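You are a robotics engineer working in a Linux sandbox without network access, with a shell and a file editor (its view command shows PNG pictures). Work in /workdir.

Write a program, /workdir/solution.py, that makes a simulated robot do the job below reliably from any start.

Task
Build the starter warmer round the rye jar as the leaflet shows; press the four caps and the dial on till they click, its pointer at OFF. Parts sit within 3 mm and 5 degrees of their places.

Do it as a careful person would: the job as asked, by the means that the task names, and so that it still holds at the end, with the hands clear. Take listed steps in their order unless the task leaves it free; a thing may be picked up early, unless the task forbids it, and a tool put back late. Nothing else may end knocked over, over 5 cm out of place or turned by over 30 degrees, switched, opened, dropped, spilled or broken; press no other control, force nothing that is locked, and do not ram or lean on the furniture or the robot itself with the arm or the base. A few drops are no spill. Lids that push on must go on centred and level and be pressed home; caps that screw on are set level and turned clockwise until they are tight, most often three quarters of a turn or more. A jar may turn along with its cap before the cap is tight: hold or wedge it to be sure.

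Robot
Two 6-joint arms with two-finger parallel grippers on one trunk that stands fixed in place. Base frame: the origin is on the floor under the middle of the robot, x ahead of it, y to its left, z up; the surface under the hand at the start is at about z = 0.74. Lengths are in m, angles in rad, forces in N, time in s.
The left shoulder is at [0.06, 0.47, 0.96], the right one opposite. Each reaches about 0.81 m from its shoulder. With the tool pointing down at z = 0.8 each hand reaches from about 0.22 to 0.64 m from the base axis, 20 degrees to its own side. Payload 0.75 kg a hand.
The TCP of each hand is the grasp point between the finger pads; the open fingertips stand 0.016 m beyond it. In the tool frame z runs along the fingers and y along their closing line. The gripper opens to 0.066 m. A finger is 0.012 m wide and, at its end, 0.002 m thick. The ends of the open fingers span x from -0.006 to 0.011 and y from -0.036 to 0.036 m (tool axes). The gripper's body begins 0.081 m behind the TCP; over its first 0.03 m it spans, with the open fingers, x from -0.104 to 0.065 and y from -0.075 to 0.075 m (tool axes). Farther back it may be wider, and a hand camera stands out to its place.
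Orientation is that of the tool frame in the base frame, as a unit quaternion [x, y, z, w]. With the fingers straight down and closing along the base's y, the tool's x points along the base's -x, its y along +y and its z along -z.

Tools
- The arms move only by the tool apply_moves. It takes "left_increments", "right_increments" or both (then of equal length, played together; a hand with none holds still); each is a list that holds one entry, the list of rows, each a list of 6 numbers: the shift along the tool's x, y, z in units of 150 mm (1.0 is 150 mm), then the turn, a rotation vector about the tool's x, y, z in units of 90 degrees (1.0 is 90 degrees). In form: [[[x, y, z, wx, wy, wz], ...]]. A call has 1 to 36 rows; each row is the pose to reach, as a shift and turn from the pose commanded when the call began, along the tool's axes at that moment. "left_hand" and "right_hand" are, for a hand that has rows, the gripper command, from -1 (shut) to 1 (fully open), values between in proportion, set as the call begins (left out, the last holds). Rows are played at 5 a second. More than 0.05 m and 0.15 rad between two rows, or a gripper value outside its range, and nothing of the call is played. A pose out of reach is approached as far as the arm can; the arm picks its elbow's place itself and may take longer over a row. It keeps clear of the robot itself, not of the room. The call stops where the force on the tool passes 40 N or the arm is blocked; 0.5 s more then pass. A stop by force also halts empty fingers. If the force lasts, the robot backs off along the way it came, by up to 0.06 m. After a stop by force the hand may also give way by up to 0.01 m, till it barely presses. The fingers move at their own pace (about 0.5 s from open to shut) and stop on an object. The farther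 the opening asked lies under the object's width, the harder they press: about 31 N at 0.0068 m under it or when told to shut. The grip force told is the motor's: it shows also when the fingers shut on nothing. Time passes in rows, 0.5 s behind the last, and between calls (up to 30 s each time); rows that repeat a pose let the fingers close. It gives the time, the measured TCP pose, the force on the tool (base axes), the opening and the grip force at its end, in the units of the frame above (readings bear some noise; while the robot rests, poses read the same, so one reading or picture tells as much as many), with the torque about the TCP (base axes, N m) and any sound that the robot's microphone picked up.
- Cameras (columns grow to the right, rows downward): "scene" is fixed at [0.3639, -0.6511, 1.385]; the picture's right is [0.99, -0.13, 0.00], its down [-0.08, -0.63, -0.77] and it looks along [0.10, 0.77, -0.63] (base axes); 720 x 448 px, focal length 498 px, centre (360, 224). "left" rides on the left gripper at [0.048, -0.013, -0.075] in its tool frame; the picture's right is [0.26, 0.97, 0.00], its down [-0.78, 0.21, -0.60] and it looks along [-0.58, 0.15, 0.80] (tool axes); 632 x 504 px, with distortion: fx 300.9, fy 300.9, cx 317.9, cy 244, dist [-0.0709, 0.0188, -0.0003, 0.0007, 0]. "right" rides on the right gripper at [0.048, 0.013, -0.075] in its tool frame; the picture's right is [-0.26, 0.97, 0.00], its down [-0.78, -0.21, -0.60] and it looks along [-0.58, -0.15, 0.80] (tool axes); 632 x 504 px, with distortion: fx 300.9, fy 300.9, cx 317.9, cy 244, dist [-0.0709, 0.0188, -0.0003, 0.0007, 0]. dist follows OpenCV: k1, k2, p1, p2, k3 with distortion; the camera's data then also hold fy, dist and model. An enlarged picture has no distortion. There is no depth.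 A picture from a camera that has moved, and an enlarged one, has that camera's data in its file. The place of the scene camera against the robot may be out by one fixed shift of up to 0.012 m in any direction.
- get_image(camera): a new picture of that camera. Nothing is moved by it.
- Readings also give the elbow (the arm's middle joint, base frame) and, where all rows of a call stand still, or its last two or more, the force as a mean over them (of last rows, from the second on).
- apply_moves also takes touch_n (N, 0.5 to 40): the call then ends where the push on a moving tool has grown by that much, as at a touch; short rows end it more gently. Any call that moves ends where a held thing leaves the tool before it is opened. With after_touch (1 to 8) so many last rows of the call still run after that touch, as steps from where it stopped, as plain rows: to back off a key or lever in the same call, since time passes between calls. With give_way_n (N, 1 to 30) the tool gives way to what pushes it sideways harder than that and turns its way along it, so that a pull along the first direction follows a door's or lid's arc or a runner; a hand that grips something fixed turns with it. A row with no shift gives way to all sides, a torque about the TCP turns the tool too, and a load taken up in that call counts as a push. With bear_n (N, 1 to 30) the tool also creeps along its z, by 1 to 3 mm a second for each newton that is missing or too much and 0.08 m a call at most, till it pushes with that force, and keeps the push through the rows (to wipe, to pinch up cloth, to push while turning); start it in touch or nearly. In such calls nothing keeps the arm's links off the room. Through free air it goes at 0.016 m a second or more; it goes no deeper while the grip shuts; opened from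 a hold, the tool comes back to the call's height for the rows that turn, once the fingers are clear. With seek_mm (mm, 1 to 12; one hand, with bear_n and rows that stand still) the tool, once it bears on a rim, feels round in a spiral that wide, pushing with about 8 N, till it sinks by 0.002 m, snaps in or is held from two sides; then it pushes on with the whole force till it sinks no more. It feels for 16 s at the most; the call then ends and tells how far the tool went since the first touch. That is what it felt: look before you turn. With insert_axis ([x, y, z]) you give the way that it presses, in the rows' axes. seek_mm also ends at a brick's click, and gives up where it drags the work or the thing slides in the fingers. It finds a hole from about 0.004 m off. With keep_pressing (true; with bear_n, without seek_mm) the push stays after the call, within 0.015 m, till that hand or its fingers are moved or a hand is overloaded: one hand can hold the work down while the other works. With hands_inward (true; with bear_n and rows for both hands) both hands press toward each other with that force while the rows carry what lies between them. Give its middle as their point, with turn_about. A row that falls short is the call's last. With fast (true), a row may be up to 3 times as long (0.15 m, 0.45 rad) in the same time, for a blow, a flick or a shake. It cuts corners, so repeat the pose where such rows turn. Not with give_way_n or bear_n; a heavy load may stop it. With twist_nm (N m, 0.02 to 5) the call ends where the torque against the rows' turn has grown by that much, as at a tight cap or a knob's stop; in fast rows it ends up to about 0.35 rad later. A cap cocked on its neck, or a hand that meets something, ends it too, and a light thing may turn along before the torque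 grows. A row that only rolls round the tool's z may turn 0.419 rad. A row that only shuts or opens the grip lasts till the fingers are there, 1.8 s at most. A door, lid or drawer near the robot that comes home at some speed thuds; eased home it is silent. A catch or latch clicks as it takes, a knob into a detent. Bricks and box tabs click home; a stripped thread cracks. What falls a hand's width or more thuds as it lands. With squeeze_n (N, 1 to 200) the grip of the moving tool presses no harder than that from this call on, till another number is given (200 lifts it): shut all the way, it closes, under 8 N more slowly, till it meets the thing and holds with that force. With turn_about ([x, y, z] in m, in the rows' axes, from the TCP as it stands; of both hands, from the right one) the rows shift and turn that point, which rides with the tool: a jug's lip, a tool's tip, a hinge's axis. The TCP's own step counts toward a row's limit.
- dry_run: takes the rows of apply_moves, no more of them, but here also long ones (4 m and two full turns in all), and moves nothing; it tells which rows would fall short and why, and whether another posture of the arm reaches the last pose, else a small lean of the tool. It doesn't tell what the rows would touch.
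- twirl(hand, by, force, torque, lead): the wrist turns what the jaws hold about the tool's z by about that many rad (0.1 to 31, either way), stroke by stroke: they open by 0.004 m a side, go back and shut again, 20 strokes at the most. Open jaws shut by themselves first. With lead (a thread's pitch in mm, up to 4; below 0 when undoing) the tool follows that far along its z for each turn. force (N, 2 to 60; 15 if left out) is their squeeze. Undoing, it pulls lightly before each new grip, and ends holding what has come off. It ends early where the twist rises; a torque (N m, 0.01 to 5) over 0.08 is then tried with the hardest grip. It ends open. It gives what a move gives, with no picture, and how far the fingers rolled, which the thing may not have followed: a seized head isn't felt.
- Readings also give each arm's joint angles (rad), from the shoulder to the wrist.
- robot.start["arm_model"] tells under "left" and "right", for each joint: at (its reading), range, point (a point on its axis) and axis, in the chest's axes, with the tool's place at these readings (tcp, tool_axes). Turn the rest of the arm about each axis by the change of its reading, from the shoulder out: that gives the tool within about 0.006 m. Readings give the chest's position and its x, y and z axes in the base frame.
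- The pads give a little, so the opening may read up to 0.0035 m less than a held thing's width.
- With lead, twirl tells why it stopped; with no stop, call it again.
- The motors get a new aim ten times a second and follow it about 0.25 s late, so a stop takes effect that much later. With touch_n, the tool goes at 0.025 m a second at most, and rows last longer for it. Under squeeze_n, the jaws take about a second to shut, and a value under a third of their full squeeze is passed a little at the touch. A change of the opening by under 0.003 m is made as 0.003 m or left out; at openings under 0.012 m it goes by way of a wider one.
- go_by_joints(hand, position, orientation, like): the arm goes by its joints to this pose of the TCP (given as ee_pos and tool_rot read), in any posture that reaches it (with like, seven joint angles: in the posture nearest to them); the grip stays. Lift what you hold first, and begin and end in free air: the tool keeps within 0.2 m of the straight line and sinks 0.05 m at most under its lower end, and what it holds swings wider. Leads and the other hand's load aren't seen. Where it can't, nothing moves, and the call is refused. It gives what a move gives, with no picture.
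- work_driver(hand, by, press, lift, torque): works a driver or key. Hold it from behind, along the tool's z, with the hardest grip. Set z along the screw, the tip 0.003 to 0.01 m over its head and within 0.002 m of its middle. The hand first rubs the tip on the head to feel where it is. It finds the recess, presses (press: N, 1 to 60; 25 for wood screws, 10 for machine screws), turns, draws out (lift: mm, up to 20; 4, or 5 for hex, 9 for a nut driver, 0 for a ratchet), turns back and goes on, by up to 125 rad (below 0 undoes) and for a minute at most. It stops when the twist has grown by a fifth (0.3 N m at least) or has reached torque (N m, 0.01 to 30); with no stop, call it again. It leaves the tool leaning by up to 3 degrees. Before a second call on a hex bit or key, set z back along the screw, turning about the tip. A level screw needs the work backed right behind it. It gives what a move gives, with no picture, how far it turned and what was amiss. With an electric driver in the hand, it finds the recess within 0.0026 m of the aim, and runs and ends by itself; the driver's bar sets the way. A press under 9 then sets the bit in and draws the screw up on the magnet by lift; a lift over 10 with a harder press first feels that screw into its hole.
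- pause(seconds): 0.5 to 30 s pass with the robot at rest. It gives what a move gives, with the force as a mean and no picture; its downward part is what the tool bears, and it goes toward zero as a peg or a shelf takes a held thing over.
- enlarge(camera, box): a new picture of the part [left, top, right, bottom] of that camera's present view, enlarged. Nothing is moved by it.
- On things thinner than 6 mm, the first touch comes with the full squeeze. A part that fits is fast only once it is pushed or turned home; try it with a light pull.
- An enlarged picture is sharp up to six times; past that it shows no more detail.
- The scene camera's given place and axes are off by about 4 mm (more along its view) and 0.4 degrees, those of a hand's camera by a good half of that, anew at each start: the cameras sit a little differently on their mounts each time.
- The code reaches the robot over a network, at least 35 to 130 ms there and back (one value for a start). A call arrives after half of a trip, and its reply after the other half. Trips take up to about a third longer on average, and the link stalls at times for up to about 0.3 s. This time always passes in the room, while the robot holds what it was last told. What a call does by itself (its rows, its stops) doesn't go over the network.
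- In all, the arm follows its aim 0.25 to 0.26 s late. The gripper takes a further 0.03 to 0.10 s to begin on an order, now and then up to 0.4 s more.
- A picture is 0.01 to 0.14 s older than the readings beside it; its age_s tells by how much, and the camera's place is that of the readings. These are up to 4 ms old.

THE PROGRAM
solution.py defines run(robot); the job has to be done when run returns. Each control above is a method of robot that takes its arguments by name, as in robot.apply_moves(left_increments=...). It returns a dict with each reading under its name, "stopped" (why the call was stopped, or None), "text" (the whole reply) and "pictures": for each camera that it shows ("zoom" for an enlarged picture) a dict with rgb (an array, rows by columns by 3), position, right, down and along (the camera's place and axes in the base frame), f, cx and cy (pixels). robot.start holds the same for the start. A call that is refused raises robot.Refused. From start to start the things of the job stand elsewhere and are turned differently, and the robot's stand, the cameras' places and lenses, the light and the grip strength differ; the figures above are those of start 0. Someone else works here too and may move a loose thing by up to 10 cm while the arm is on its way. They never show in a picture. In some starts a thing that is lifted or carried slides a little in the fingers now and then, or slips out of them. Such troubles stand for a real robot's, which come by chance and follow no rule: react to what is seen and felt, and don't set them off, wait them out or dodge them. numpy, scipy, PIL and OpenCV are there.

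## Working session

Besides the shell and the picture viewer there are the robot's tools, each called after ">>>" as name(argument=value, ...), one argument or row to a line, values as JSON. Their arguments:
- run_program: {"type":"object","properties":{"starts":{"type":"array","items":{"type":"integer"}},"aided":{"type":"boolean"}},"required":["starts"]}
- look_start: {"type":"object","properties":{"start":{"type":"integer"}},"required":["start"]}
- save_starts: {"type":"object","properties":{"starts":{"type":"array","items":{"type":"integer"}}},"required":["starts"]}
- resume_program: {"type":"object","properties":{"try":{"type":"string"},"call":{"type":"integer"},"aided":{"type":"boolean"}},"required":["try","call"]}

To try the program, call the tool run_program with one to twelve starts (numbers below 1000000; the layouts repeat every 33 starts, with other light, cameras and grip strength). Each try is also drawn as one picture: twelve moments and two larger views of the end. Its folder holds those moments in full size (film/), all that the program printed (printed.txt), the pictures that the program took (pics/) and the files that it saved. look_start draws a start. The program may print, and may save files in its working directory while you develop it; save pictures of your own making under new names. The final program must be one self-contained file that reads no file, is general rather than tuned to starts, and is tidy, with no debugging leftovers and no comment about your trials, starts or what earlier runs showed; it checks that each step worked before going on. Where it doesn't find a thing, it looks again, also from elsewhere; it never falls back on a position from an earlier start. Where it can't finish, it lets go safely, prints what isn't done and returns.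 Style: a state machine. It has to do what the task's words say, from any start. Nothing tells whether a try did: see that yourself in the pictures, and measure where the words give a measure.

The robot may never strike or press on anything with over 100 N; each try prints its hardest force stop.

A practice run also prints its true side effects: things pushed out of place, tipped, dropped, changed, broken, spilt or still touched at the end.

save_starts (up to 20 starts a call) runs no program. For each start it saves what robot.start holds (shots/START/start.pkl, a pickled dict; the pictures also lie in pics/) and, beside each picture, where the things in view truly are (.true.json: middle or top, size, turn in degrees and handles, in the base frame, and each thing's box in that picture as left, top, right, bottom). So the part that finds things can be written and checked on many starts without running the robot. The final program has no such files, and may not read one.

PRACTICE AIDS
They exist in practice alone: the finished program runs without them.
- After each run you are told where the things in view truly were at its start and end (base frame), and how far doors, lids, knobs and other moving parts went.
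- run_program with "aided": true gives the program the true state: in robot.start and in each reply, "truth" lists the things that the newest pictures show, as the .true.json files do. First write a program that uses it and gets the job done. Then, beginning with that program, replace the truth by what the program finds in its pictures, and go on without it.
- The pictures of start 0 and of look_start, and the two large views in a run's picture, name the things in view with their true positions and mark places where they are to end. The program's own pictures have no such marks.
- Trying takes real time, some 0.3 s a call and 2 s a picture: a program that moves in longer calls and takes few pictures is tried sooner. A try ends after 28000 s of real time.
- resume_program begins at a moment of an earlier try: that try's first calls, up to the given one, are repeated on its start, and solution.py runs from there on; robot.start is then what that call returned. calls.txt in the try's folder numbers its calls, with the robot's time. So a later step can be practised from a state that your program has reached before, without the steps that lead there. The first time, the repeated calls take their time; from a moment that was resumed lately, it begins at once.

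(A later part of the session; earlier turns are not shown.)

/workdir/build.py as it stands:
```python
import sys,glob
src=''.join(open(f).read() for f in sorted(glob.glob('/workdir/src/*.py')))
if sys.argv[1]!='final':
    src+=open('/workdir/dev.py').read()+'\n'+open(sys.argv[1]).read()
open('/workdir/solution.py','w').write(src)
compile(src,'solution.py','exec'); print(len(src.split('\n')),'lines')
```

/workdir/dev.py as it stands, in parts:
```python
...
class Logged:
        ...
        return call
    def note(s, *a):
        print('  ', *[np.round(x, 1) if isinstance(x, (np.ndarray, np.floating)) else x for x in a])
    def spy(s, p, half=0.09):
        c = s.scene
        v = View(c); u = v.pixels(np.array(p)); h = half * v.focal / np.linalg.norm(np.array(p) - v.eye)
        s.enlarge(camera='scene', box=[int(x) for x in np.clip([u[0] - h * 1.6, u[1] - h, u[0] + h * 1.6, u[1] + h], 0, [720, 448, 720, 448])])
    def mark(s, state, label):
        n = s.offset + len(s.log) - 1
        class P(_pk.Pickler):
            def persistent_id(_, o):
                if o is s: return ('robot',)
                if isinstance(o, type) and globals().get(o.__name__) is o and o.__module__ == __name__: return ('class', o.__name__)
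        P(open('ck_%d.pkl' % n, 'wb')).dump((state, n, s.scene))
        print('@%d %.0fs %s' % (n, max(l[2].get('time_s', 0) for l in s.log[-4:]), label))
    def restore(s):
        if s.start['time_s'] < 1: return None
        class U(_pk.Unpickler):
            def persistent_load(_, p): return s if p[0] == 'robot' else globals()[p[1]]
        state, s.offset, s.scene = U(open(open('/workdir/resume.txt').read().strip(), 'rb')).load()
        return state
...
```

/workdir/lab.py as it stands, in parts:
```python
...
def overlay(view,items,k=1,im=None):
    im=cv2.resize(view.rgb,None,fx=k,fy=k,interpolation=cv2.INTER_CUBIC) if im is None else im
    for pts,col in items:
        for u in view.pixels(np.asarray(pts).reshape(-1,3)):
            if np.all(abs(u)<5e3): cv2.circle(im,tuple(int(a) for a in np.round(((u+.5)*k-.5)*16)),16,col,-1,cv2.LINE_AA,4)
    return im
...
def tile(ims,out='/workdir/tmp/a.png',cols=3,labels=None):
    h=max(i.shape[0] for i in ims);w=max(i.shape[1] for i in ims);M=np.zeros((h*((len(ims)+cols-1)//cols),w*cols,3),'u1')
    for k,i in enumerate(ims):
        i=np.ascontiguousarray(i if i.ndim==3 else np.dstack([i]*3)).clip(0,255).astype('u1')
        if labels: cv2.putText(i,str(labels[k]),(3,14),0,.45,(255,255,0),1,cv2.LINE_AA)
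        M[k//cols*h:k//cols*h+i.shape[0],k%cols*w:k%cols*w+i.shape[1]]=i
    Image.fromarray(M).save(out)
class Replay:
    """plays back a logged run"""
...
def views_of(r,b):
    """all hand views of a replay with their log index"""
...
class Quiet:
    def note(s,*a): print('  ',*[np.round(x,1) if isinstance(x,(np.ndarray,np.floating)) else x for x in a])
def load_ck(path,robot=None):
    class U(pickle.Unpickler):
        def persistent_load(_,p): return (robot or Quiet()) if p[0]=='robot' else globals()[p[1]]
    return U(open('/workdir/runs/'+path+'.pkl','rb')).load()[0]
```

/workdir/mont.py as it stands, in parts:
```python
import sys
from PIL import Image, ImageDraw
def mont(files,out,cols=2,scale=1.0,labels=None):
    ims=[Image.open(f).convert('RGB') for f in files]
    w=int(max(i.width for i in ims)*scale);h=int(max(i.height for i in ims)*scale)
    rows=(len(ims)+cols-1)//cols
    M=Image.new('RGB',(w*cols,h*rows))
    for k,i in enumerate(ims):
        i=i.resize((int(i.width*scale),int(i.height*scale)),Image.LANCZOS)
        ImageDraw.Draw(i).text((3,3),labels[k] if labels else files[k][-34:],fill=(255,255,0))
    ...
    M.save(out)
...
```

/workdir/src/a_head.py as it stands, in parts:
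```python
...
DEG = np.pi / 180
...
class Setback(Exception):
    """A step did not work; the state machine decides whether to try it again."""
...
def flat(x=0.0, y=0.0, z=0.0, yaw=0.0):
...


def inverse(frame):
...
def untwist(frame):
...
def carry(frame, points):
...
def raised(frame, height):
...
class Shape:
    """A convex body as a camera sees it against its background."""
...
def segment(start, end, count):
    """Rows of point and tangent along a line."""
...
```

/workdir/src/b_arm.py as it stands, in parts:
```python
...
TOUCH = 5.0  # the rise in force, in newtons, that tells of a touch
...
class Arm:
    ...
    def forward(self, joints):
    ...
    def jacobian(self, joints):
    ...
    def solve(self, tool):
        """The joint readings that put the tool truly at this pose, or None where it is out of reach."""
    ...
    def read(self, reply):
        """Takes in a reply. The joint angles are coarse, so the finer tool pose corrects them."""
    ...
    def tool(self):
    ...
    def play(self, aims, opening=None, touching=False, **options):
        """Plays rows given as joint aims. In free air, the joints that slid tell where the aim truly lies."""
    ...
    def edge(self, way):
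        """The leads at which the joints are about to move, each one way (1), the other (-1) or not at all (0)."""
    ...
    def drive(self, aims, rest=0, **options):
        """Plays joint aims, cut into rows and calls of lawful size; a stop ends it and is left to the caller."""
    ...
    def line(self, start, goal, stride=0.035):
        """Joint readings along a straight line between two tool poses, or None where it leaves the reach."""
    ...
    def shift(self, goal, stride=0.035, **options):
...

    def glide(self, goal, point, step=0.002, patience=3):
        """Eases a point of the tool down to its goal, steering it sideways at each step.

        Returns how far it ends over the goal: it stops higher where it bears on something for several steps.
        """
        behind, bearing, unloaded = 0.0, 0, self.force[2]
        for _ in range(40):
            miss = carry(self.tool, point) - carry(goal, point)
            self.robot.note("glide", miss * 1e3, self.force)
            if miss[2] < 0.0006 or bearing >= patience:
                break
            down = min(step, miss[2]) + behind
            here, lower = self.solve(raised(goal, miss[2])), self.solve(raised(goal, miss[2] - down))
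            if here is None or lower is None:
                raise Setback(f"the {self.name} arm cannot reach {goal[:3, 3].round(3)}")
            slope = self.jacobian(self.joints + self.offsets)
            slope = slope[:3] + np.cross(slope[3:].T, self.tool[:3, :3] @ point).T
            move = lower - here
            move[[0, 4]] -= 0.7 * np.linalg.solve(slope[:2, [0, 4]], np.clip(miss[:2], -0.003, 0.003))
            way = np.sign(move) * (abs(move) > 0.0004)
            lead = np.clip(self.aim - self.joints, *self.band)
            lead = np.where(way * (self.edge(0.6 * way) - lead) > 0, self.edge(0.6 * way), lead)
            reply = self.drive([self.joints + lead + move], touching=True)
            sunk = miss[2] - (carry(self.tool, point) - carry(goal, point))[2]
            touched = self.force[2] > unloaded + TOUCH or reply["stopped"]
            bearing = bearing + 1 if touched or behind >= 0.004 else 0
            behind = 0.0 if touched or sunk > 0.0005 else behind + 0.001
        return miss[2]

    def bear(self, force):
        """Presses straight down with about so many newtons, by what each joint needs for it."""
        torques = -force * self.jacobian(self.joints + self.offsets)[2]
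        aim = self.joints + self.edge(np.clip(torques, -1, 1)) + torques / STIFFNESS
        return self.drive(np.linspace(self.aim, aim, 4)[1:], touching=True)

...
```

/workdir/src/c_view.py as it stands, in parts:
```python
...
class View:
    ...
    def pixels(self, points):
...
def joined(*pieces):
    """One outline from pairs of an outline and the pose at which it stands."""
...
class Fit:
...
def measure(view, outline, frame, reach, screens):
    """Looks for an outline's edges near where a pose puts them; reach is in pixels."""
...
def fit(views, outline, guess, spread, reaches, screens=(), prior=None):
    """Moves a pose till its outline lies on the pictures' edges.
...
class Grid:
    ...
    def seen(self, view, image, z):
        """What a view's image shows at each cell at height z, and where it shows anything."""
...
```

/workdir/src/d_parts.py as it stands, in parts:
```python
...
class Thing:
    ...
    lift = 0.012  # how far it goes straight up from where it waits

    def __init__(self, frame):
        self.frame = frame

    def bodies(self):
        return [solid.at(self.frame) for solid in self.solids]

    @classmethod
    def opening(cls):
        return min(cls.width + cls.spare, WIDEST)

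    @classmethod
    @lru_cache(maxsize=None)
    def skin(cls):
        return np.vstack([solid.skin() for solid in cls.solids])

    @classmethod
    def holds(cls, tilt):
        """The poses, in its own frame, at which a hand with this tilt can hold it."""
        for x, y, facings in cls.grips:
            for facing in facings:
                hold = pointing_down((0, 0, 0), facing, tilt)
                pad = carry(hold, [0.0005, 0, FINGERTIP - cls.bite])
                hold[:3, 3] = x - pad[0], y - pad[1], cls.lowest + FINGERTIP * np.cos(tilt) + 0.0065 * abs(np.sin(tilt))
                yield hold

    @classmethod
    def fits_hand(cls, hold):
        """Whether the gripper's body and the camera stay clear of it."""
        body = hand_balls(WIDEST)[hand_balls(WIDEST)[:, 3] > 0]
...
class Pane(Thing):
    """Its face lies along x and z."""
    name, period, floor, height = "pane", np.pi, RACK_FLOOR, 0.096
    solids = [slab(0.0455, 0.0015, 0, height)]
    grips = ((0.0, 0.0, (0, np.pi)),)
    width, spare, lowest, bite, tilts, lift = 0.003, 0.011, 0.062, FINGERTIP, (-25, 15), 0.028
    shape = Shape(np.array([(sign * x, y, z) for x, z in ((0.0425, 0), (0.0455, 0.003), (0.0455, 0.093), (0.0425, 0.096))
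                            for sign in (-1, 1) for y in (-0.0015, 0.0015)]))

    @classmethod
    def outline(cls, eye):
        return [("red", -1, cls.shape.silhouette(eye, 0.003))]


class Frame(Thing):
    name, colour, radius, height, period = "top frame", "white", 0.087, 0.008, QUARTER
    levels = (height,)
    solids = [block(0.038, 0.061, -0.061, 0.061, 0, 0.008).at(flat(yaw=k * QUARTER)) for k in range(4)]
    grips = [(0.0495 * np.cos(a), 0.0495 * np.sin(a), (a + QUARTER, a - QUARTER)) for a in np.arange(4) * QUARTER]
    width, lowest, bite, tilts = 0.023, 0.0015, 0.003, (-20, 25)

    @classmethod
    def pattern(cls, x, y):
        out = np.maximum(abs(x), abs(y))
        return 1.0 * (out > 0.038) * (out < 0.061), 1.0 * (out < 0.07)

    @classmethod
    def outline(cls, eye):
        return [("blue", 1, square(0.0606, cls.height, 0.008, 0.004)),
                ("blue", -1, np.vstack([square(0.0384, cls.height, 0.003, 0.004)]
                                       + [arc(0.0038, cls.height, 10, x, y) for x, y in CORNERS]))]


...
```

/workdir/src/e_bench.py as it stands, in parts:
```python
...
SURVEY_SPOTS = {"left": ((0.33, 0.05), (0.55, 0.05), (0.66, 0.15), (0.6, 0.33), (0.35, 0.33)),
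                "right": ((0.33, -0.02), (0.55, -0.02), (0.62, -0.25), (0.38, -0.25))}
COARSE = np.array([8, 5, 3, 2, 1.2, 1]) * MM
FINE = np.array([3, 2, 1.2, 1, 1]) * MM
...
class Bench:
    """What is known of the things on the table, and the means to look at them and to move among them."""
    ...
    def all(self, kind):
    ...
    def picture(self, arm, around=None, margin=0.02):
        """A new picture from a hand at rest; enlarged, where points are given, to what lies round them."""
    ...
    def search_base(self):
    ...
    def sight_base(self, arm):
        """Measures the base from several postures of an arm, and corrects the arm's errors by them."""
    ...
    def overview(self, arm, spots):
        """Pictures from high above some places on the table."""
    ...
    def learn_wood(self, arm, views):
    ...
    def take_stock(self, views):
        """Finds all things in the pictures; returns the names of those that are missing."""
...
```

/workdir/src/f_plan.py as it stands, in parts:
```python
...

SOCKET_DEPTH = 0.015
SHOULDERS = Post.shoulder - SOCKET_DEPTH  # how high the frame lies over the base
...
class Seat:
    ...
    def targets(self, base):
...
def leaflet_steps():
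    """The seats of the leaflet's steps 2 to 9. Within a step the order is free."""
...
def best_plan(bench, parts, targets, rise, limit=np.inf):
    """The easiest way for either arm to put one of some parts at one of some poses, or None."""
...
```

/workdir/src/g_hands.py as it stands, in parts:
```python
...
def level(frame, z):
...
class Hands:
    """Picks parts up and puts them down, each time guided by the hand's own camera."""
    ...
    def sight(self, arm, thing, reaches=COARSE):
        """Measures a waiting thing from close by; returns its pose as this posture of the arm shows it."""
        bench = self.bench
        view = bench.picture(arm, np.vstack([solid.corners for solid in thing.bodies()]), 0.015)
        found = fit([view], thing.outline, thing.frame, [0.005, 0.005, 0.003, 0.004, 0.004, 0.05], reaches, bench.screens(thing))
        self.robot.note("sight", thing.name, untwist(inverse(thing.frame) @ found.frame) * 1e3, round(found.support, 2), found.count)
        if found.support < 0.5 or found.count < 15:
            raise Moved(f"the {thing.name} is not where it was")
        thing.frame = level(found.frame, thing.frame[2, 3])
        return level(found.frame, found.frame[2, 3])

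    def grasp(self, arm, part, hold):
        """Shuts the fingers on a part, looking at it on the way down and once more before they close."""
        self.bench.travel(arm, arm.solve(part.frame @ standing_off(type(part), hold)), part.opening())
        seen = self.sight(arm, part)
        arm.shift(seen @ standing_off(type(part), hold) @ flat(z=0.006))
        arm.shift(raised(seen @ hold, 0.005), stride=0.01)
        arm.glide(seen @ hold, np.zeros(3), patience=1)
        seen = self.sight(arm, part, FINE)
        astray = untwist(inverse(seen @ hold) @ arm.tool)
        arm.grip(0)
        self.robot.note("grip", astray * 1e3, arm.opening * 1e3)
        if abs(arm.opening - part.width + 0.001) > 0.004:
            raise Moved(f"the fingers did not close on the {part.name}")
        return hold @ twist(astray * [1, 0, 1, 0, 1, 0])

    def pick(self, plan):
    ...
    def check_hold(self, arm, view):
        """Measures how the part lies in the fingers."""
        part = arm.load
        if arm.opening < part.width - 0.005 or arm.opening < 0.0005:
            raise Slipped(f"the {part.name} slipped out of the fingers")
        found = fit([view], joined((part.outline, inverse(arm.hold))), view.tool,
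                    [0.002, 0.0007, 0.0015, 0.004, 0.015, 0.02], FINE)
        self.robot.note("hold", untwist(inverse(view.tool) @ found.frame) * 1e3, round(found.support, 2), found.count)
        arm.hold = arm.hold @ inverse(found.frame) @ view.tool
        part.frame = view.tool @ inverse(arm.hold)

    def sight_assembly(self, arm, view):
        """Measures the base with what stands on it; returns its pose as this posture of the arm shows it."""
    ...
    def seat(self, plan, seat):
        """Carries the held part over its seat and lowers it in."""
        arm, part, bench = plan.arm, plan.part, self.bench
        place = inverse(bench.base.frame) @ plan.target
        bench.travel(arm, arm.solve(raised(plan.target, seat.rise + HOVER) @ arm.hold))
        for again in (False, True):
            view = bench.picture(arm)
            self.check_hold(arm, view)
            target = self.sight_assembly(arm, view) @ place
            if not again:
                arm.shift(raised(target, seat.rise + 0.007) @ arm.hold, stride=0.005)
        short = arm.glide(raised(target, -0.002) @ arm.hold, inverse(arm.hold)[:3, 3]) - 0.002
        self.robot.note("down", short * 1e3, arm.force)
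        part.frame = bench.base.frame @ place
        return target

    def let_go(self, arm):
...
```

View /workdir/tmp/a.png

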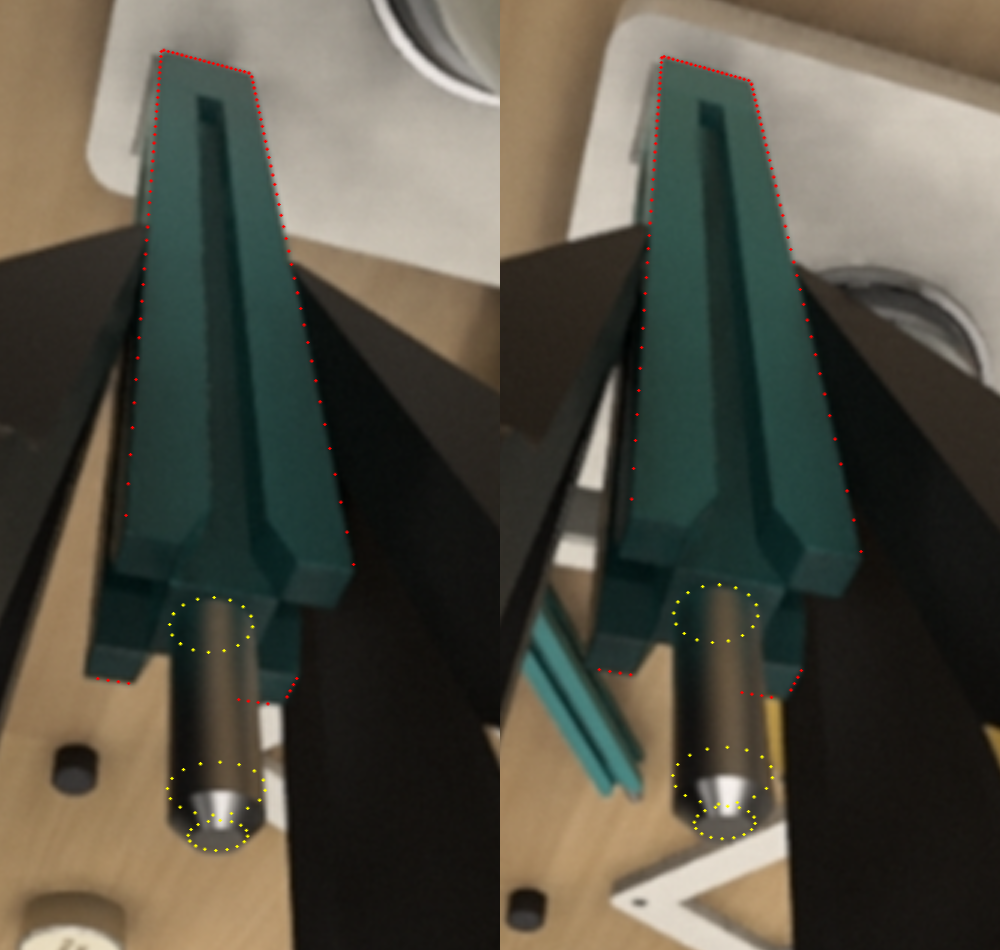

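```bash
cd /workdir; python3 - <<'E'
p='src/b_arm.py';s=open(p).read()
old=s[s.index("    def glide(self"):s.index("    def bear(self")]
new='''    def glide(self, goal, point, gate=0.0, step=0.002):
        """Eases a point of the tool down to its goal, steering it sideways; it lingers at the gate's height till in line.

        Returns how far it ends over the goal: it stops higher where it bears on something.
        """
        lead = np.clip(self.aim - self.joints, *self.band)
        unloaded, behind, waits = self.force[2], 0.0, 0
        miss = carry(self.tool, point) - carry(goal, point)
        while miss[2] > 0.0005 and behind < 0.006 and self.force[2] < unloaded + TOUCH:
            down = min(step, miss[2] + 0.0005)
            if 0 < miss[2] - gate < 2 * step and np.hypot(*miss[:2]) > 0.0007 and waits < 6:
                down, waits = 0.0003, waits + 1
            here, lower = self.solve(raised(goal, miss[2])), self.solve(raised(goal, miss[2] - down))
            if here is None or lower is None:
                raise Setback(f"the {self.name} arm cannot reach {goal[:3, 3].round(3)}")
            slope = self.jacobian(self.joints + self.offsets)
            slope = slope[:3] + np.cross(slope[3:].T, self.tool[:3, :3] @ point).T
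            move = lower - here
            move[[0, 4]] -= 0.5 * np.linalg.solve(slope[:2, [0, 4]], np.clip(miss[:2], -0.004, 0.004))
            way = np.sign(move) * (abs(move) > 0.0004)
            taken_up = np.where(way * (self.edge(0.6 * way) - lead) > 0, self.edge(0.6 * way) - lead, 0)
            lead = lead + taken_up
            stopped = self.drive([self.aim + taken_up + move], touching=True)["stopped"]
            before, miss = miss, carry(self.tool, point) - carry(goal, point)
            behind = np.inf if stopped else max(0.0, 0.8 * behind + down - (before[2] - miss[2]))
            self.robot.note("glide", miss * 1e3, self.force, (self.aim - self.joints) * 1e3)
        return miss[2]

'''
s=s.replace(old,new)
open(p,'w').write(s)
p='src/g_hands.py';s=open(p).read()
s=s.replace("[0.005, 0.005, 0.003, 0.004, 0.004, 0.05], reaches","[0.005, 0.005, 0.0015, 0.004, 0.004, 0.05], reaches")
s=s.replace('''        arm.shift(raised(seen @ hold, 0.005), stride=0.01)
        arm.glide(seen @ hold, np.zeros(3), patience=1)''','''        arm.shift(raised(seen @ hold, 0.008), stride=0.01)
        arm.glide(seen @ hold, np.zeros(3))''')
s=s.replace('''        found = fit([view], joined((part.outline, inverse(arm.hold))), view.tool,
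                    [0.002, 0.0007, 0.0015, 0.004, 0.015, 0.02], FINE)''','''        fingers, view.fingers = view.fingers, []
        found = fit([view], joined((part.outline, inverse(arm.hold))), view.tool,
                    [0.003, 0.0015, 0.003, 0.02, 0.03, 0.03], FINE)
        view.fingers = fingers''')
s=s.replace("arm.glide(raised(target, -0.002) @ arm.hold, inverse(arm.hold)[:3, 3]) - 0.002","arm.glide(raised(target, -0.002) @ arm.hold, inverse(arm.hold)[:3, 3], seat.rise + 0.003) - 0.002")
s=s.replace("seat.rise + 0.007) @","seat.rise + 0.01) @")
s=s.replace('''        part.frame = bench.base.frame @ place
        return target''','''        part.frame = bench.base.frame @ place
        return target, short''')
open(p,'w').write(s)
p='src/f_plan.py';s=open(p).read()
s=s.replace("SOCKET_DEPTH = 0.015","SOCKET_DEPTH = 0.021")
open(p,'w').write(s)
E
cat > exp/r_a.py <<'E'
def setup(robot):
    b=Bench(robot);b.search_base();V=[]
    for arm in b.arms:
        m=b.sight_base(arm);v=b.overview(arm,SURVEY_SPOTS[arm.name]);b.learn_wood(arm,v);V+=v
    print('missing',b.take_stock(V))
    h=Hands(b);h.steps=leaflet_steps();robot.mark(h,'surveyed');return h
def dev_run(robot):
    h=robot.restore() or setup(robot);b=h.bench
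    for step,new in zip(h.steps,leaflet_steps()):
        for s,n in zip(step,new): s.place,s.rise=n.place,n.rise
    n=0
    for step in h.steps[:4]:
        for seat in sorted(step,key=lambda s:-np.linalg.norm((b.base.frame@s.place)[:2,3]-b.left.shoulder[:2])):
            if seat.part: continue
            parts=[p for p in b.all(seat.kind) if p not in [s.part for s in h.seats]]
            p=best_plan(b,parts,seat.targets(b.base.frame),seat.rise);arm=p.arm
            print(p.part.name,arm.name,'tilt %.0f cost %.1f'%(np.arcsin(-p.hold[2,0])/DEG,p.cost))
            h.pick(p)
            if n==3:p.target=p.target@flat(.002,.002)
            n+=1
            t,short=h.seat(p,seat)
            if short>.004:
                r=arm.play([arm.aim]*2,touching=True,bear_n=10,seek_mm=5,insert_axis=list(-arm.forward(arm.aim)[2,:3]))
                robot.note('seek',untwist(inverse(t)@arm.tool@inverse(arm.hold))*1e3,arm.force,r['stopped'])
                v=b.picture(arm);h.check_hold(arm,v);h.sight_assembly(arm,v)
            h.let_go(arm);seat.part=p.part;h.seats.append(seat)
            b.picture(arm);robot.mark(h,'done')
E
echo /workdir/runs/017_start0/ck_159.pkl > resume.txt; python3 build.py exp/r_a.py
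```

```text
1538 lines
```

>>> resume_program(
  try="017_start0",
  call=159,
)

```text
start 0: the program ran to its end; ended at 419 s after 153 calls; force stops 0; side effects: none; picture: runs/018_start0/film.png
truly, at the start (base frame, m): warmer base middle [0.378, 0.064, 0.762], turned 93.0 degrees; heat plate middle [0.338, 0.223, 0.746], turned -98.0 degrees; rye starter jar middle [0.548, -0.014, 0.778], turned 30.0 degrees; corner post middle [0.446, 0.35, 0.813], turned -90.0 degrees; warmer pane middle [0.432, 0.239, 0.794], turned -94.0 degrees; corner post middle [0.496, 0.35, 0.813], turned -90.0 degrees; warmer pane middle [0.477, 0.236, 0.794], turned -94.0 degrees; corner post middle [0.546, 0.35, 0.813], turned -90.0 degrees; warmer pane middle [0.522, 0.233, 0.794], turned -94.0 degrees; corner post middle [0.596, 0.35, 0.813], turned -90.0 degrees; warmer pane middle [0.567, 0.23, 0.794], turned -94.0 degrees; top frame middle [0.449, -0.206, 0.744], turned 148.0 degrees; warmer lid middle [0.606, -0.122, 0.755], turned 71.0 degrees; post cap middle [0.293, -0.072, 0.746], turned -91.0 degrees; post cap middle [0.334, -0.049, 0.746], turned -169.0 degrees; post cap middle [0.333, -0.093, 0.746], turned -34.0 degrees
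truly, at the end (base frame, m): warmer base middle [0.378, 0.064, 0.762], turned 93.0 degrees; heat plate middle [0.35, 0.063, 0.779], turned -127.0 degrees; rye starter jar middle [0.35, 0.064, 0.823], turned 48.0 degrees; corner post middle [0.297, 0.11, 0.818], turned -177.0 degrees; warmer pane middle [0.432, 0.239, 0.794], turned -94.0 degrees; corner post middle [0.397, 0.115, 0.818], turned -177.0 degrees; warmer pane middle [0.477, 0.236, 0.794], turned -94.0 degrees; corner post middle [0.302, 0.011, 0.818], turned -177.0 degrees; warmer pane middle [0.522, 0.233, 0.794], turned -94.0 degrees; corner post middle [0.402, 0.016, 0.818], turned -177.0 degrees; warmer pane middle [0.567, 0.23, 0.794], turned -94.0 degrees; top frame middle [0.449, -0.206, 0.744], turned 148.0 degrees; warmer lid middle [0.606, -0.122, 0.755], turned 71.0 degrees; post cap middle [0.293, -0.072, 0.746], turned -91.0 degrees; post cap middle [0.334, -0.049, 0.746], turned -169.0 degrees; post cap middle [0.333, -0.093, 0.746], turned -34.0 degrees
truly, parts that move: green mailer left inner wall turns from 90 (shut) to 0 (open) degrees: 0 at the start, 0 to 0 on the way, 0 at the end
.6 -3.2  3.7  3.8  2.4]
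   glide [ 0.  -0.5  7.8] [ 1.7 -2.8  2.2] [-1.3  9.5 -1.9  4.1  4.1 -0.1]
   glide [-0.3 -0.4  5.7] [ 1.4 -1.3  2.3] [-1.9  8.9 -1.3  4.   3.2 -0.2]
   glide [ 0.  -0.2  3.2] [-0.2 -0.5  2.8] [-1.9  6.5  1.3  4.5  1.6 -1.3]
   glide [-0.2 -0.4  0.9] [ 2.5 -1.4  3.4] [-2.1  6.6  0.2  3.5  3.4 -1.8]
   glide [-0.  -0.5  0.8] [-0.3 -1.6  6. ] [-2.5  8.7  1.1  3.5  1.5 -1.7]
   glide [ 0.  -0.5  0.7] [ 2.2 -3.5 13.6] [-2.7 10.8  1.6  3.5 -0.  -1.7]
   down -1.3 [ 2.2 -3.5 13.6]
@278 382s done
post left tilt -0 cost 0.0
   sight post [-1.1  1.4 -1.2  1.8  0.4 15.7] 0.96 69
   glide [-2.6 -0.   4.7] [0.6 0.2 2. ] [ -1.8   5.3   7.7  -0.2 -11.7   2. ]
   glide [-0.6  0.1  3.6] [ 1.3 -1.9  3.3] [-2.6  7.9  7.4  3.6 -9.3  1.9]
   glide [-0.7  0.2  1.6] [0.3 0.1 2.2] [ -2.5   7.4   7.9   3.4 -12.    2. ]
   glide [-0.2 -0.   0.5] [1.3 0.2 1.3] [ -2.7   8.4   9.8   3.6 -15.4   1.9]
   sight post [ 0.  -0.3 -0.8 -0.6  0.2  2.5] 0.94 68
   grip [ 0.5 -0.  -0.   3.4 -9.8  1.7] 15.299999999999999
   hold [ 0.3 -0.2 -0.4 -2.5  6.4  8.1] 0.95 101
   base [-0.1  0.   0.5  0.2 -0.3  0.4] 1.0 70
   hold [-0.1  0.1 -0.  -2.3 -6.  -4.4] 0.93 99
   base [ 0.4  0.1  0.6  0.5 -0.3 -1.2] 0.99 73
   glide [ 1.2  1.9 28.5] [ 1.2 -0.8  1.1] [ 3.2  4.4  5.9  5.9 -5.1 -4. ]
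   glide [-0.3  0.3 27.3] [ 1.  -0.9  1.8] [ 0.7  5.9  6.4  5.9 -6.8 -7.2]
   glide [-0.5  0.2 26. ] [ 0.7 -0.7  1.3] [  0.3   6.7   7.9   5.8 -10.1  -7.5]
   glide [ 0.2 -0.5 23.7] [ 0.6 -0.5  1.6] [-0.3  5.   9.4  7.1 -8.8 -8. ]
   glide [ 0.4 -0.4 21.8] [ 0.  -1.9  2.5] [-0.1  5.6  8.9  7.3 -7.6 -8. ]
   glide [ 0.4 -0.5 21.6] [-0.4 -2.7  3.8] [ -0.    8.7  10.7   7.3 -10.8  -8.1]
   glide [ 0.1 -0.9 21.1] [-0.3 -1.5  6. ] [ -0.4  11.9  11.2   6.  -12.2  -8.1]
   glide [-0.8 -1.9 20.3] [-0.7 -1.8  6.7] [ -3.6  14.5  11.3   1.7 -11.3  -6.4]
   glide [-1.  -2.1 15.4] [ 0.  -3.7  3.1] [-5.   9.3  8.9 -0.4 -2.3 -2.8]
   glide [-1.1 -1.3 13.6] [-0.5 -3.6  3.4] [-6.3 11.9  5.1 -0.8  1.4 -1.3]
   glide [-0.9 -1.1 12.8] [-0.4 -3.8  2.8] [-7.7 13.9  6.3 -0.6 -1.2 -1.2]
   glide [-1.   0.4  9.5] [-2.  -2.2  3.3] [-7.4 10.2  7.9 -0.8 -4.9 -1. ]
   glide [-0.8  0.6  7.4] [-2.6 -1.8  5.1] [-7.7  8.3 10.4 -0.4 -9.3 -0.4]
   glide [-1.1  0.6  6.7] [-3.  -2.4  5.2] [ -8.6  10.6  11.6  -0.6 -14.9  -0.7]
   glide [-0.6  0.2  4.9] [-2.3 -0.4  6.7] [ -6.3  12.5   9.   -5.  -12.1   2.6]
   glide [-0.3 -0.5  4.2] [-4.2 -0.9  7.7] [ -6.8  15.3   9.5  -5.4 -13.    2.6]
   down 2.2 [-4.2 -0.9  7.7]
@312 419s done
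```

```bash
cd /workdir; cat runs/018_start0/printed.txt | cut -c1-100 | head -66; grep -n "seek\|down\|\[[0-9]* [0-9]*\.[0-9]s\]" runs/018_start0/printed.txt | cut -c1-400
```

```text
post left tilt 5 cost 0.3
   sight post [ 0.9  0.  -1.5  0.4  0.5 15. ] 0.93 67
   glide [-0.7  0.4  7.6] [1.8 0.3 2.3] [-0.5  9.   5.2  0.7 -3.1  1.1]
   glide [-0.3  0.3  6. ] [ 2.1 -0.3  2.4] [-0.5  8.9  7.   0.9 -5.8  1.9]
   glide [-0.5  0.3  3.1] [ 1.7 -0.7  1.7] [-0.3  8.3  4.8  0.8 -4.2  1.8]
   glide [-0.2  0.5  1.1] [ 2.  -0.5  2.2] [-0.   7.8  5.5  2.  -5.2  1.7]
   glide [-0.2  0.4 -1. ] [1.4 0.4 1.5] [ 2.  10.1 -0.7  2.3  2.   1.5]
   sight post [ 0.3 -0.2 -1.2 -0.4 -1.1  3.8] 0.9 64
   grip [  0.6   0.2   1.2   4.  -11.4   1.5] 15.299999999999999
   hold [ 0.5 -0.2 -0.7  3.4 -2.3 10.2] 0.97 103
   base [ 0.4  0.2 -0.1 -0.8 -0.7  0.2] 0.95 83
   hold [ 0.1 -0.  -0.   0.4 -0.   3.9] 0.95 101
   base [ 0.4 -0.2  0.4 -0.4 -0.5 -0.5] 0.99 83
   glide [ 0.2  0.9 28.1] [-1.1  1.3  0.3] [ 1.8  5.2  2.5  5.4 -2.3  1.1]
   glide [ 0.4  1.  27.4] [ 1.2 -0.9  1.9] [ 2.4  5.4  6.4  6.3 -7.8  0.7]
   glide [-0.   1.3 25.4] [-1.3  1.9  0.8] [ 3.1  2.1  6.9  6.2 -9.2  0.7]
   glide [-0.3  1.2 25. ] [-1.7  2.7  0. ] [  3.7   2.2   6.8   5.3 -11.1   0.7]
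   glide [ 0.1 -0.8 23.6] [ 2.2 -2.6  2.3] [ 2.3  1.2  4.6  5.8 -3.4 -1.3]
   glide [-0.  -0.9 22.4] [ 2.2 -3.1  1.2] [ 1.7  2.7  4.4  5.8 -2.8 -1.7]
   glide [-0.5 -0.  20. ] [ 2.  -3.   2.8] [-0.7  4.3 -0.1  5.7 -0.8 -1.8]
   glide [-0.4 -0.1 19.9] [ 0.3 -0.8  3. ] [-1.4  6.1  3.1  6.6 -5.8 -2.2]
   glide [-0.  -0.6 18.6] [ 1.4 -2.8  1.7] [-0.9  8.6  0.7  4.9 -2.7 -0.8]
   glide [-0.1 -0.6 17.3] [ 1.9 -1.2  1.4] [-1.4  8.5  3.   4.8 -4.8 -1.1]
   glide [-0.2 -0.8 14.1] [-0.4 -1.6  0.9] [-2.1  8.7 -1.5  4.6  1.5 -0.2]
   glide [-0.1 -0.8 11.8] [ 1.1 -2.8  1.8] [-2.7  6.6  1.7  4.8  0.2  0.1]
   glide [-0.  -0.4  9.9] [ 1.  -2.5  2.3] [-2.6  9.8 -4.2  5.   5.3 -0.5]
   glide [-0.3 -0.6  8. ] [-1.  -1.8  0.8] [-3.2  9.5 -3.3  4.2  4.9  0.4]
   glide [ 0.1 -0.8  6.1] [ 1.1 -3.   2. ] [-3.2  8.1 -0.5  3.9  4.3  0.4]
   glide [-0.1 -0.5  4. ] [ 1.5 -3.4  1.3] [-3.9 10.5 -5.3  4.6  8.7  1.8]
   glide [ 0.1 -0.5  3.2] [ 0.9 -4.1  2.7] [-3.7 12.5 -5.1  4.1  7.9  1.8]
   glide [ 0.  -0.5  0.7] [ 1.7 -5.1  1.4] [-3.9 13.8 -9.4  3.8 12.9  0.5]
   glide [ 0.1 -0.6  0.4] [ 0.4 -2.1  7. ] [-3.8 14.9 -8.6  3.2 12.2  0.5]
   down -1.6 [ 0.4 -2.1  7. ]
@198 297s done
post left tilt -0 cost 0.0
   sight post [ 0.3  0.9 -1.4  0.5 -0.1 16.5] 0.89 64
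   glide [ 0.2 -0.8  6. ] [0.3 0.4 1.1] [-1.8  4.9 12.2  1.4 -9.4  1.3]
   glide [ 0.6 -0.8  5.1] [2.  0.6 1.6] [-2.3  6.2 13.8  1.5 -9.6  1.4]
   glide [ 0.8 -1.   2.2] [ 1.9 -0.7  1.9] [-3.2  3.6 15.   1.4 -6.8  1.2]
   glide [ 0.5 -0.   1. ] [-0.1 -0.1  0.8] [-2.1  2.1 14.7  1.   0.8  3.3]
   glide [ 0.2  0.1 -1.2] [-1.   0.3  0.4] [-1.8 -0.1 16.3  0.9 -5.8  3.3]
   sight post [-0.1 -0.  -0.8 -1.   0.9 -0.7] 0.85 61
   grip [-0.1  0.2  1.8 -1.3  7.9 -0.8] 15.299999999999999
   hold [ 0.2 -0.1 -0.2 10.8  4.3  4.1] 0.97 103
   base [-0.1  0.  -0.1  0.5 -0.3  0.6] 1.0 65
   hold [-0.1  0.1  0.  -3.6 -6.  -3.6] 0.92 98
   base [-0.1 -0.3  0.3  0.3  0.1  0.6] 1.0 50
   glide [ 0.9  1.4 25.9] [ 1.5 -1.6  2.6] [ 3.   4.1  4.1  6.6 -2.  -0.9]
   glide [ 0.6  1.2 25.6] [ 0.5 -0.6  0.3] [ 4.1  4.3  3.6  6.1 -2.9 -1. ]
   glide [-0.9  1.1 24. ] [-0.8  1.2  0.9] [ 2.3  2.1  3.2  6.3 -4.5 -3.4]
   glide [-0.5  0.  23.7] [0.5 0.3 1.4] [ 1.9  1.3  4.4  6.  -4.  -2.8]
   glide [-0.4 -0.8 23.4] [ 1.  -0.1  1.7] [ 1.4  3.3  7.   5.2 -6.3 -3.3]
   glide [-0.2 -1.  21.9] [ 1. -2.  2.] [-2.1  5.7  4.2  5.6 -2.4 -3.4]
   glide [-0.1 -1.  20.3] [ 1.1 -2.   1.3] [-2.5  6.2  4.8  5.6 -2.1 -3.4]
   glide [ 0.2 -0.2 18.8] [ 0.6 -1.8  2.3] [-2.   8.9  1.4  6.   0.2 -3.1]
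   glide [-0.1 -0.3 16.2] [ 0.4 -0.4  1.7] [-2.2  6.2  4.5  5.4 -1.6 -3.1]
   glide [-0.3 -0.5 13.6] [ 0.6 -4.5  1.7] [-1.8  8.2 -1.6  3.4  5.8 -2.7]
   glide [-0.2 -0.7 12.1] [-0.1 -1.   1.6] [-2.3  8.1  0.7  3.3  4.1 -2.8]
   glide [-0.3 -0.4 10.8] [ 0.3 -2.3  3.4] [-2.5 10.  -0.7  3.   4.6 -2.6]
   glide [-0.1 -0.5  8.7] [-0.5 -1.5  1.3] [-2.7  9.3  0.4  3.1  4.6 -2.5]
   glide [-0.1 -0.5  6.5] [ 0.3 -2.1  1.7] [-2.9  8.9  0.3  3.1  5.7 -2.5]
   glide [ 0.1 -0.5  4.3] [ 0.8 -2.2  2.9] [-3.   9.3 -1.1  3.1  8.2 -2.5]
   glide [-0.4 -0.3  3.3] [ 0.2 -1.1  1.5] [-3.1 10.   1.1  1.8  4.1 -2.3]
   glide [-0.5 -0.1  0.8] [ 0.8 -2.   2.5] [-3.4  8.2  2.7  1.6  2.8 -2.2]
   glide [-0.5 -0.1  0.7] [-3.8  4.7  4.8] [-3.9  9.9  4.1  1.6 -0.5 -2.1]
   glide [-0.4 -0.2  0.7] [-3.8  5.8  5. ] [-4.2 11.3  5.6  1.6 -3.4 -2.1]
33:   down -1.6 [ 0.4 -2.1  7. ]
68:   down -1.3 [-1.9  1.7  9.8]
105:   down -1.3 [ 2.2 -3.5 13.6]
135:   down 2.2 [-4.2 -0.9  7.7]
```

```bash
cd /workdir; python3 - <<'E'
p='src/b_arm.py';s=open(p).read()
s=s.replace('''            down = min(step, miss[2] + 0.0005)
''','''            inside = miss[2] < gate - 0.006
            down = min(step * (1 + (inside and miss[2] > 0.01)), miss[2] + 0.0005)
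''')
s=s.replace("move[[0, 4]] -= 0.5 * np.linalg.solve","move[[0, 4]] -= (0.05 if inside else 0.5) * np.linalg.solve")
s=s.replace('''self.robot.note("glide", miss * 1e3, self.force, (self.aim - self.joints) * 1e3)''','''self.robot.note("glide", miss * 1e3, self.force)''')
open(p,'w').write(s)
s=open('dev.py').read()
s=s.replace('''    def note(s, *a):
        print('  ', ''','''    def note(s, *a):
        if a[0] == 'glide':
            s.trail = getattr(s, '_trail', []); s._trail = s.trail + ['%.1f,%.1f,%.0f/%.0f' % (*a[1], a[2][2])]; return
        if getattr(s, '_trail', None): print('   glide', ' '.join(s._trail)); s._trail = []
        print('  ', ''')
open('dev.py','w').write(s)
E
cat > exp/r_a.py <<'E'
def setup(robot):
    b=Bench(robot);b.search_base();V=[]
    for arm in b.arms:
        m=b.sight_base(arm);v=b.overview(arm,SURVEY_SPOTS[arm.name]);b.learn_wood(arm,v);V+=v
    print('missing',b.take_stock(V))
    h=Hands(b);h.steps=leaflet_steps();robot.mark(h,'surveyed');return h
def dev_run(robot):
    h=robot.restore() or setup(robot);b=h.bench
    for step,new in zip(h.steps,leaflet_steps()):
        for s,n in zip(step,new): s.place,s.rise=n.place,n.rise
    for step in h.steps[:5]:
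        for seat in sorted(step,key=lambda s:-np.linalg.norm((b.base.frame@s.place)[:2,3]-b.left.shoulder[:2])):
            if seat.part: continue
            parts=[p for p in b.all(seat.kind) if p not in [s.part for s in h.seats]]
            p=best_plan(b,parts,seat.targets(b.base.frame),seat.rise);arm=p.arm
            print(p.part.name,arm.name,'tilt %.0f cost %.1f'%(np.arcsin(-p.hold[2,0])/DEG,p.cost))
            h.pick(p)
            t,short=h.seat(p,seat)
            if short>.004:
                v=b.picture(arm);return
            h.let_go(arm);seat.part=p.part;h.seats.append(seat)
            b.picture(arm);robot.mark(h,'done')
E
echo /workdir/runs/018_start0/ck_312.pkl > resume.txt; python3 build.py exp/r_a.py
```

```text
1537 lines
```

>>> resume_program(
  try="018_start0",
  call=312,
)

```text
start 0: the program ran to its end; ended at 482 s after 61 calls; force stops 0; side effects: none; picture: runs/019_start0/film.png
truly, at the start (base frame, m): warmer base middle [0.378, 0.064, 0.762], turned 93.0 degrees; heat plate middle [0.338, 0.223, 0.746], turned -98.0 degrees; rye starter jar middle [0.548, -0.014, 0.778], turned 30.0 degrees; corner post middle [0.446, 0.35, 0.813], turned -90.0 degrees; warmer pane middle [0.432, 0.239, 0.794], turned -94.0 degrees; corner post middle [0.496, 0.35, 0.813], turned -90.0 degrees; warmer pane middle [0.477, 0.236, 0.794], turned -94.0 degrees; corner post middle [0.546, 0.35, 0.813], turned -90.0 degrees; warmer pane middle [0.522, 0.233, 0.794], turned -94.0 degrees; corner post middle [0.596, 0.35, 0.813], turned -90.0 degrees; warmer pane middle [0.567, 0.23, 0.794], turned -94.0 degrees; top frame middle [0.449, -0.206, 0.744], turned 148.0 degrees; warmer lid middle [0.606, -0.122, 0.755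], turned 71.0 degrees; post cap middle [0.293, -0.072, 0.746], turned -91.0 degrees; post cap middle [0.334, -0.049, 0.746], turned -169.0 degrees; post cap middle [0.333, -0.093, 0.746], turned -34.0 degrees
truly, at the end (base frame, m): warmer base middle [0.378, 0.064, 0.762], turned 93.0 degrees; heat plate middle [0.35, 0.063, 0.779], turned -127.0 degrees; rye starter jar middle [0.35, 0.064, 0.823], turned 48.0 degrees; corner post middle [0.297, 0.11, 0.818], turned -177.0 degrees; warmer pane middle [0.352, 0.013, 0.821], turned 3.0 degrees; corner post middle [0.397, 0.115, 0.818], turned -177.0 degrees; warmer pane middle [0.475, 0.236, 0.794], turned -94.0 degrees; corner post middle [0.302, 0.01, 0.818], turned -177.0 degrees; warmer pane middle [0.52, 0.233, 0.794], turned -94.0 degrees; corner post middle [0.402, 0.015, 0.818], turned -177.0 degrees; warmer pane middle [0.565, 0.23, 0.794], turned -94.0 degrees; top frame middle [0.449, -0.206, 0.744], turned 148.0 degrees; warmer lid middle [0.606, -0.122, 0.755], turned 71.0 degrees; post cap middle [0.334, -0.049, 0.746], turned -169.0 degrees; post cap middle [0.333, -0.093, 0.746], turned -34.0 degrees; post cap middle [0.334, -0.247, 0.746], turned 43.0 degrees
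pane left tilt 5 cost 1.2
   sight pane [ -2.3  -0.2   0.    0.3   0.1 -24.6] 0.62 25
   glide -0.7,0.1,5/2 -0.6,0.1,4/2 -1.4,0.3,0/2
   sight pane [ 1.2 -0.6 -0.  -0.3 -0.5 23.2] 0.74 26
   grip [-1.  -2.1 -0.3  5.3  0.7 24.3] 1.8
   hold [ 0.  -0.3  0.4 -0.1  2.8  3.3] 0.44 54
   base [-0.7  0.1  0.2 -0.1 -0.1 -0.8] 0.94 81
   hold [-0.   0.   0.1 -0.3 -1.6  0.5] 0.47 57
   base [-0.3 -0.3  0.1 -0.3 -0.1 -0.5] 0.98 81
   glide 0.5,-0.3,105/2 -0.2,0.2,102/1 -0.1,-0.1,101/2 -0.7,0.5,99/1 -0.4,0.6,96/0 -0.6,0.5,93/0 0.1,-0.3,93/1 0.4,-0.8,90/2 0.3,0.1,84/3 0.4,-0.3,82/2 0.2,-0.5,79/2 0.4,-0.8,75/2 0.7,-1.0,73/2 0.5,-1.3,69/2 0.6,-0.8,66/2 0.6,-1.1,62/2 0.5,-1.3,59/2 -0.0,0.5,53/1 0.2,-0.0,49/1 0.6,-0.6,45/2 0.1,0.7,38/1 0.3,-0.5,36/1 0.3,-0.5,32/2 0.4,0.1,26/2 0.5,-0.6,25/2 0.2,-0.2,21/1 0.3,0.1,16/2 0.5,-0.2,12/2 0.8,-0.3,9/2 0.7,-0.4,7/2 0.6,-0.3,5/1 0.7,0.5,2/1 0.8,0.4,2/5 1.1,-0.5,2/9
   down -0.2 [ 0.5 -1.6  8.6]
@363 471s done
pane left tilt 5 cost 1.1
   sight pane [-2.9  0.5  0.   0.2  0.  -7.2] 0.79 30
   glide 0.8,-0.7,8/2 -0.3,-0.4,5/0 -0.7,-0.5,4/2 -1.5,-0.2,1/2 -0.2,-0.0,0/2
   sight pane [-0.5  0.3 -0.   0.   0.  -0.7] 0.24 8
Traceback (most recent call last):
  File "solution.py", line 1511, in run
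    try: dev_run(robot)
  File "solution.py", line 1531, in dev_run
    h.pick(p)
  File "solution.py", line 1407, in pick
    arm.hold, arm.load = self.grasp(arm, part, plan.hold), part
  File "solution.py", line 1397, in grasp
    seen = self.sight(arm, part, FINE)
  File "solution.py", line 1386, in sight
    raise Moved(f"the {thing.name} is not where it was")
<run_path>.Moved: the pane is not where it was
```

```bash
cd /workdir; ls runs/019_start0/pics/*.png | sed 's/.*\///' | tr '\n' ' '; python3 mont.py tmp/a.png 3 0.8 $(ls runs/019_start0/pics/*.png | grep -v 000_ | sed -n '1p;2p;4p;5p;6p;7p')
```

```text
353_left.png 355_zoom.png 361_zoom.png 366_left.png 368_left.png 406_left.png 408_zoom.png 416_zoom.png 
```

View /workdir/tmp/a.png

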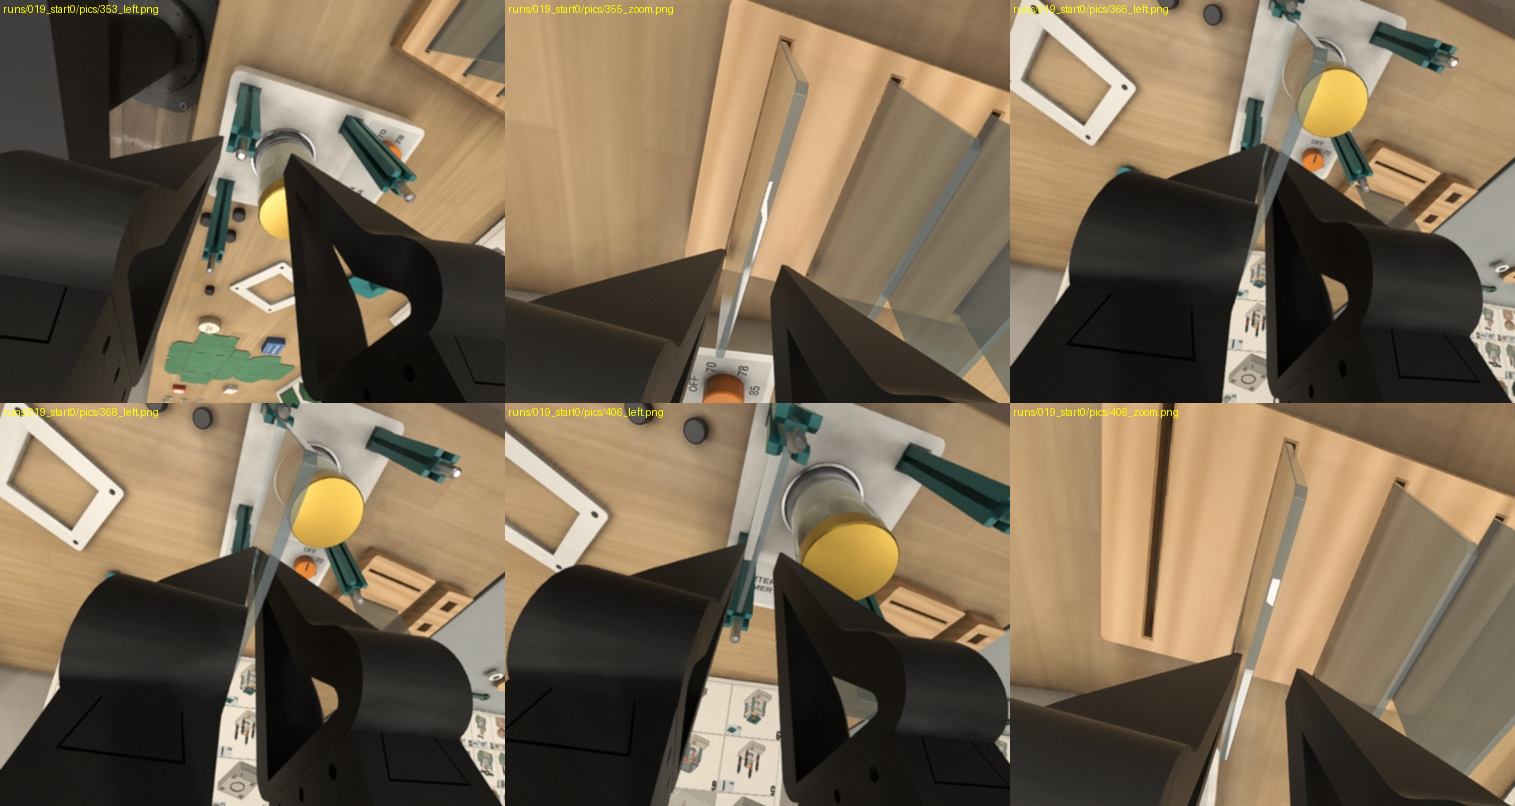

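```bash
cd /workdir; python3 - <<'E'
p='src/d_parts.py';s=open(p).read()
old=s[s.index("    shape = Shape(np.array([(sign * x, y, z) for x, z in ((0.0425"):s.index("class Frame(Thing)")]
new='''
    @classmethod
    def outline(cls, eye):
        """The strips of its top edge and of its nearer upright edge; its faces are hardly seen."""
        bends = ((-0.0425, cls.height), (0.0425, cls.height), (0.0455, cls.height - 0.003), (0.0455, 0.003))
        near = -1 if eye[0] < 0 else 1
        rows = []
        for (a, b), count in zip(zip(bends, bends[1:]), (30, 3, 30)):
            for side in (-1, 1):
                ends = [(near * x, near * side * 0.0015, z) for x, z in (a, b)]
                rows.append(segment(*ends[::-side], count))
        return [("teal", 1, np.vstack(rows))]


'''
s=s.replace(old,new)
open(p,'w').write(s)
E
cat > exp/t_pane.py <<'E'
exec(open('/workdir/lab.py').read())
h=load_ck('018_start0/ck_312');b=h.bench
r=Replay('019_start0');V=[v for v in views_of(r,b) if v.arm is b.left]
panes=b.all(Pane)
ims=[]
def show(v,F):
    m=measure(v,Pane.outline,F,3,());u=v.pixels(carry(F,m[:,:3]));k=2
    im=overlay(v,[(carry(F,m[:,:3]),(255,0,0))],k);c=int(np.median(u[:,0])*k)
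    ims.append(im[:760,max(c-150,0):c+150])
for k in (0,5):
    vs=V[k:k+4]
    p=min(panes,key=lambda p:np.linalg.norm(p.frame[:2,3]-vs[1].tool[:2,3]));g=Fit(p.frame,0,0,0)
    for v in vs[:2]:
        g=fit([v],Pane.outline,level(g.frame,p.floor),[.005,.005,.001,.02,.004,.05],COARSE[1:],b.bodies(*panes));print('  rack ',untwist(inverse(p.frame)@g.frame)*1e3,g.support,g.count,g.frame[:3,3],np.sqrt(np.diag(np.linalg.inv(g.information+np.diag([0,0,1e6,0,6e4,0]))))*1e3)
        if v is vs[1] or k:show(v,g.frame)
    hold=inverse(vs[1].tool)@g.frame
    print('  pre  ',hold[:3,3]*1e3)
    for v in vs[2:]:
        v.fingers=[]
        g=fit([v],joined((Pane.outline,hold)),v.tool,[.003,.002,.003,.02,.03,.03],FINE);F=g.frame@hold
        print('  hand ',(inverse(v.tool)@F)[:3,3]*1e3,untwist(inverse(v.tool)@g.frame)[3:]*1e3,g.support,np.sqrt(np.diag(np.linalg.inv(g.information)))*1e3)
        show(v,F)
tile(ims,cols=5)
E
python3 exp/t_pane.py
```

```text
  rack  [ 0.11  -0.931  0.015  1.701  0.057  1.368] 0.6781609195402298 59 [0.433 0.235 0.746] [0.435 0.504 0.933 5.011 3.971 3.066]
  rack  [-0.057 -0.83  -0.036  0.248  0.183  0.355] 0.6666666666666666 50 [0.433 0.235 0.746] [0.408 0.812 0.803 8.007 3.801 4.669]
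  pre   [ 9.382  2.319 78.403]
  hand  [11.117  0.827 79.071] [-4.932 17.473 27.428] 0.5873015873015873 [ 0.33   0.476  1.668 23.039 13.863  5.716]
  hand  [13.239  0.788 78.771] [-4.827 40.053 21.379] 0.5555555555555556 [ 0.387  0.46   1.583 22.697 14.075  5.833]
  rack  [ 0.444  0.812  0.02   3.056  0.015 -7.434] 0.6506024096385542 54 [0.477 0.232 0.746] [0.459 0.413 0.933 4.083 4.062 2.993]
  rack  [ 0.482  0.532 -0.011 -2.733 -1.389 -7.461] 0.76 57 [0.477 0.232 0.746] [0.363 0.883 0.809 8.79  3.538 4.509]
  pre   [10.694  0.432 78.248]
```

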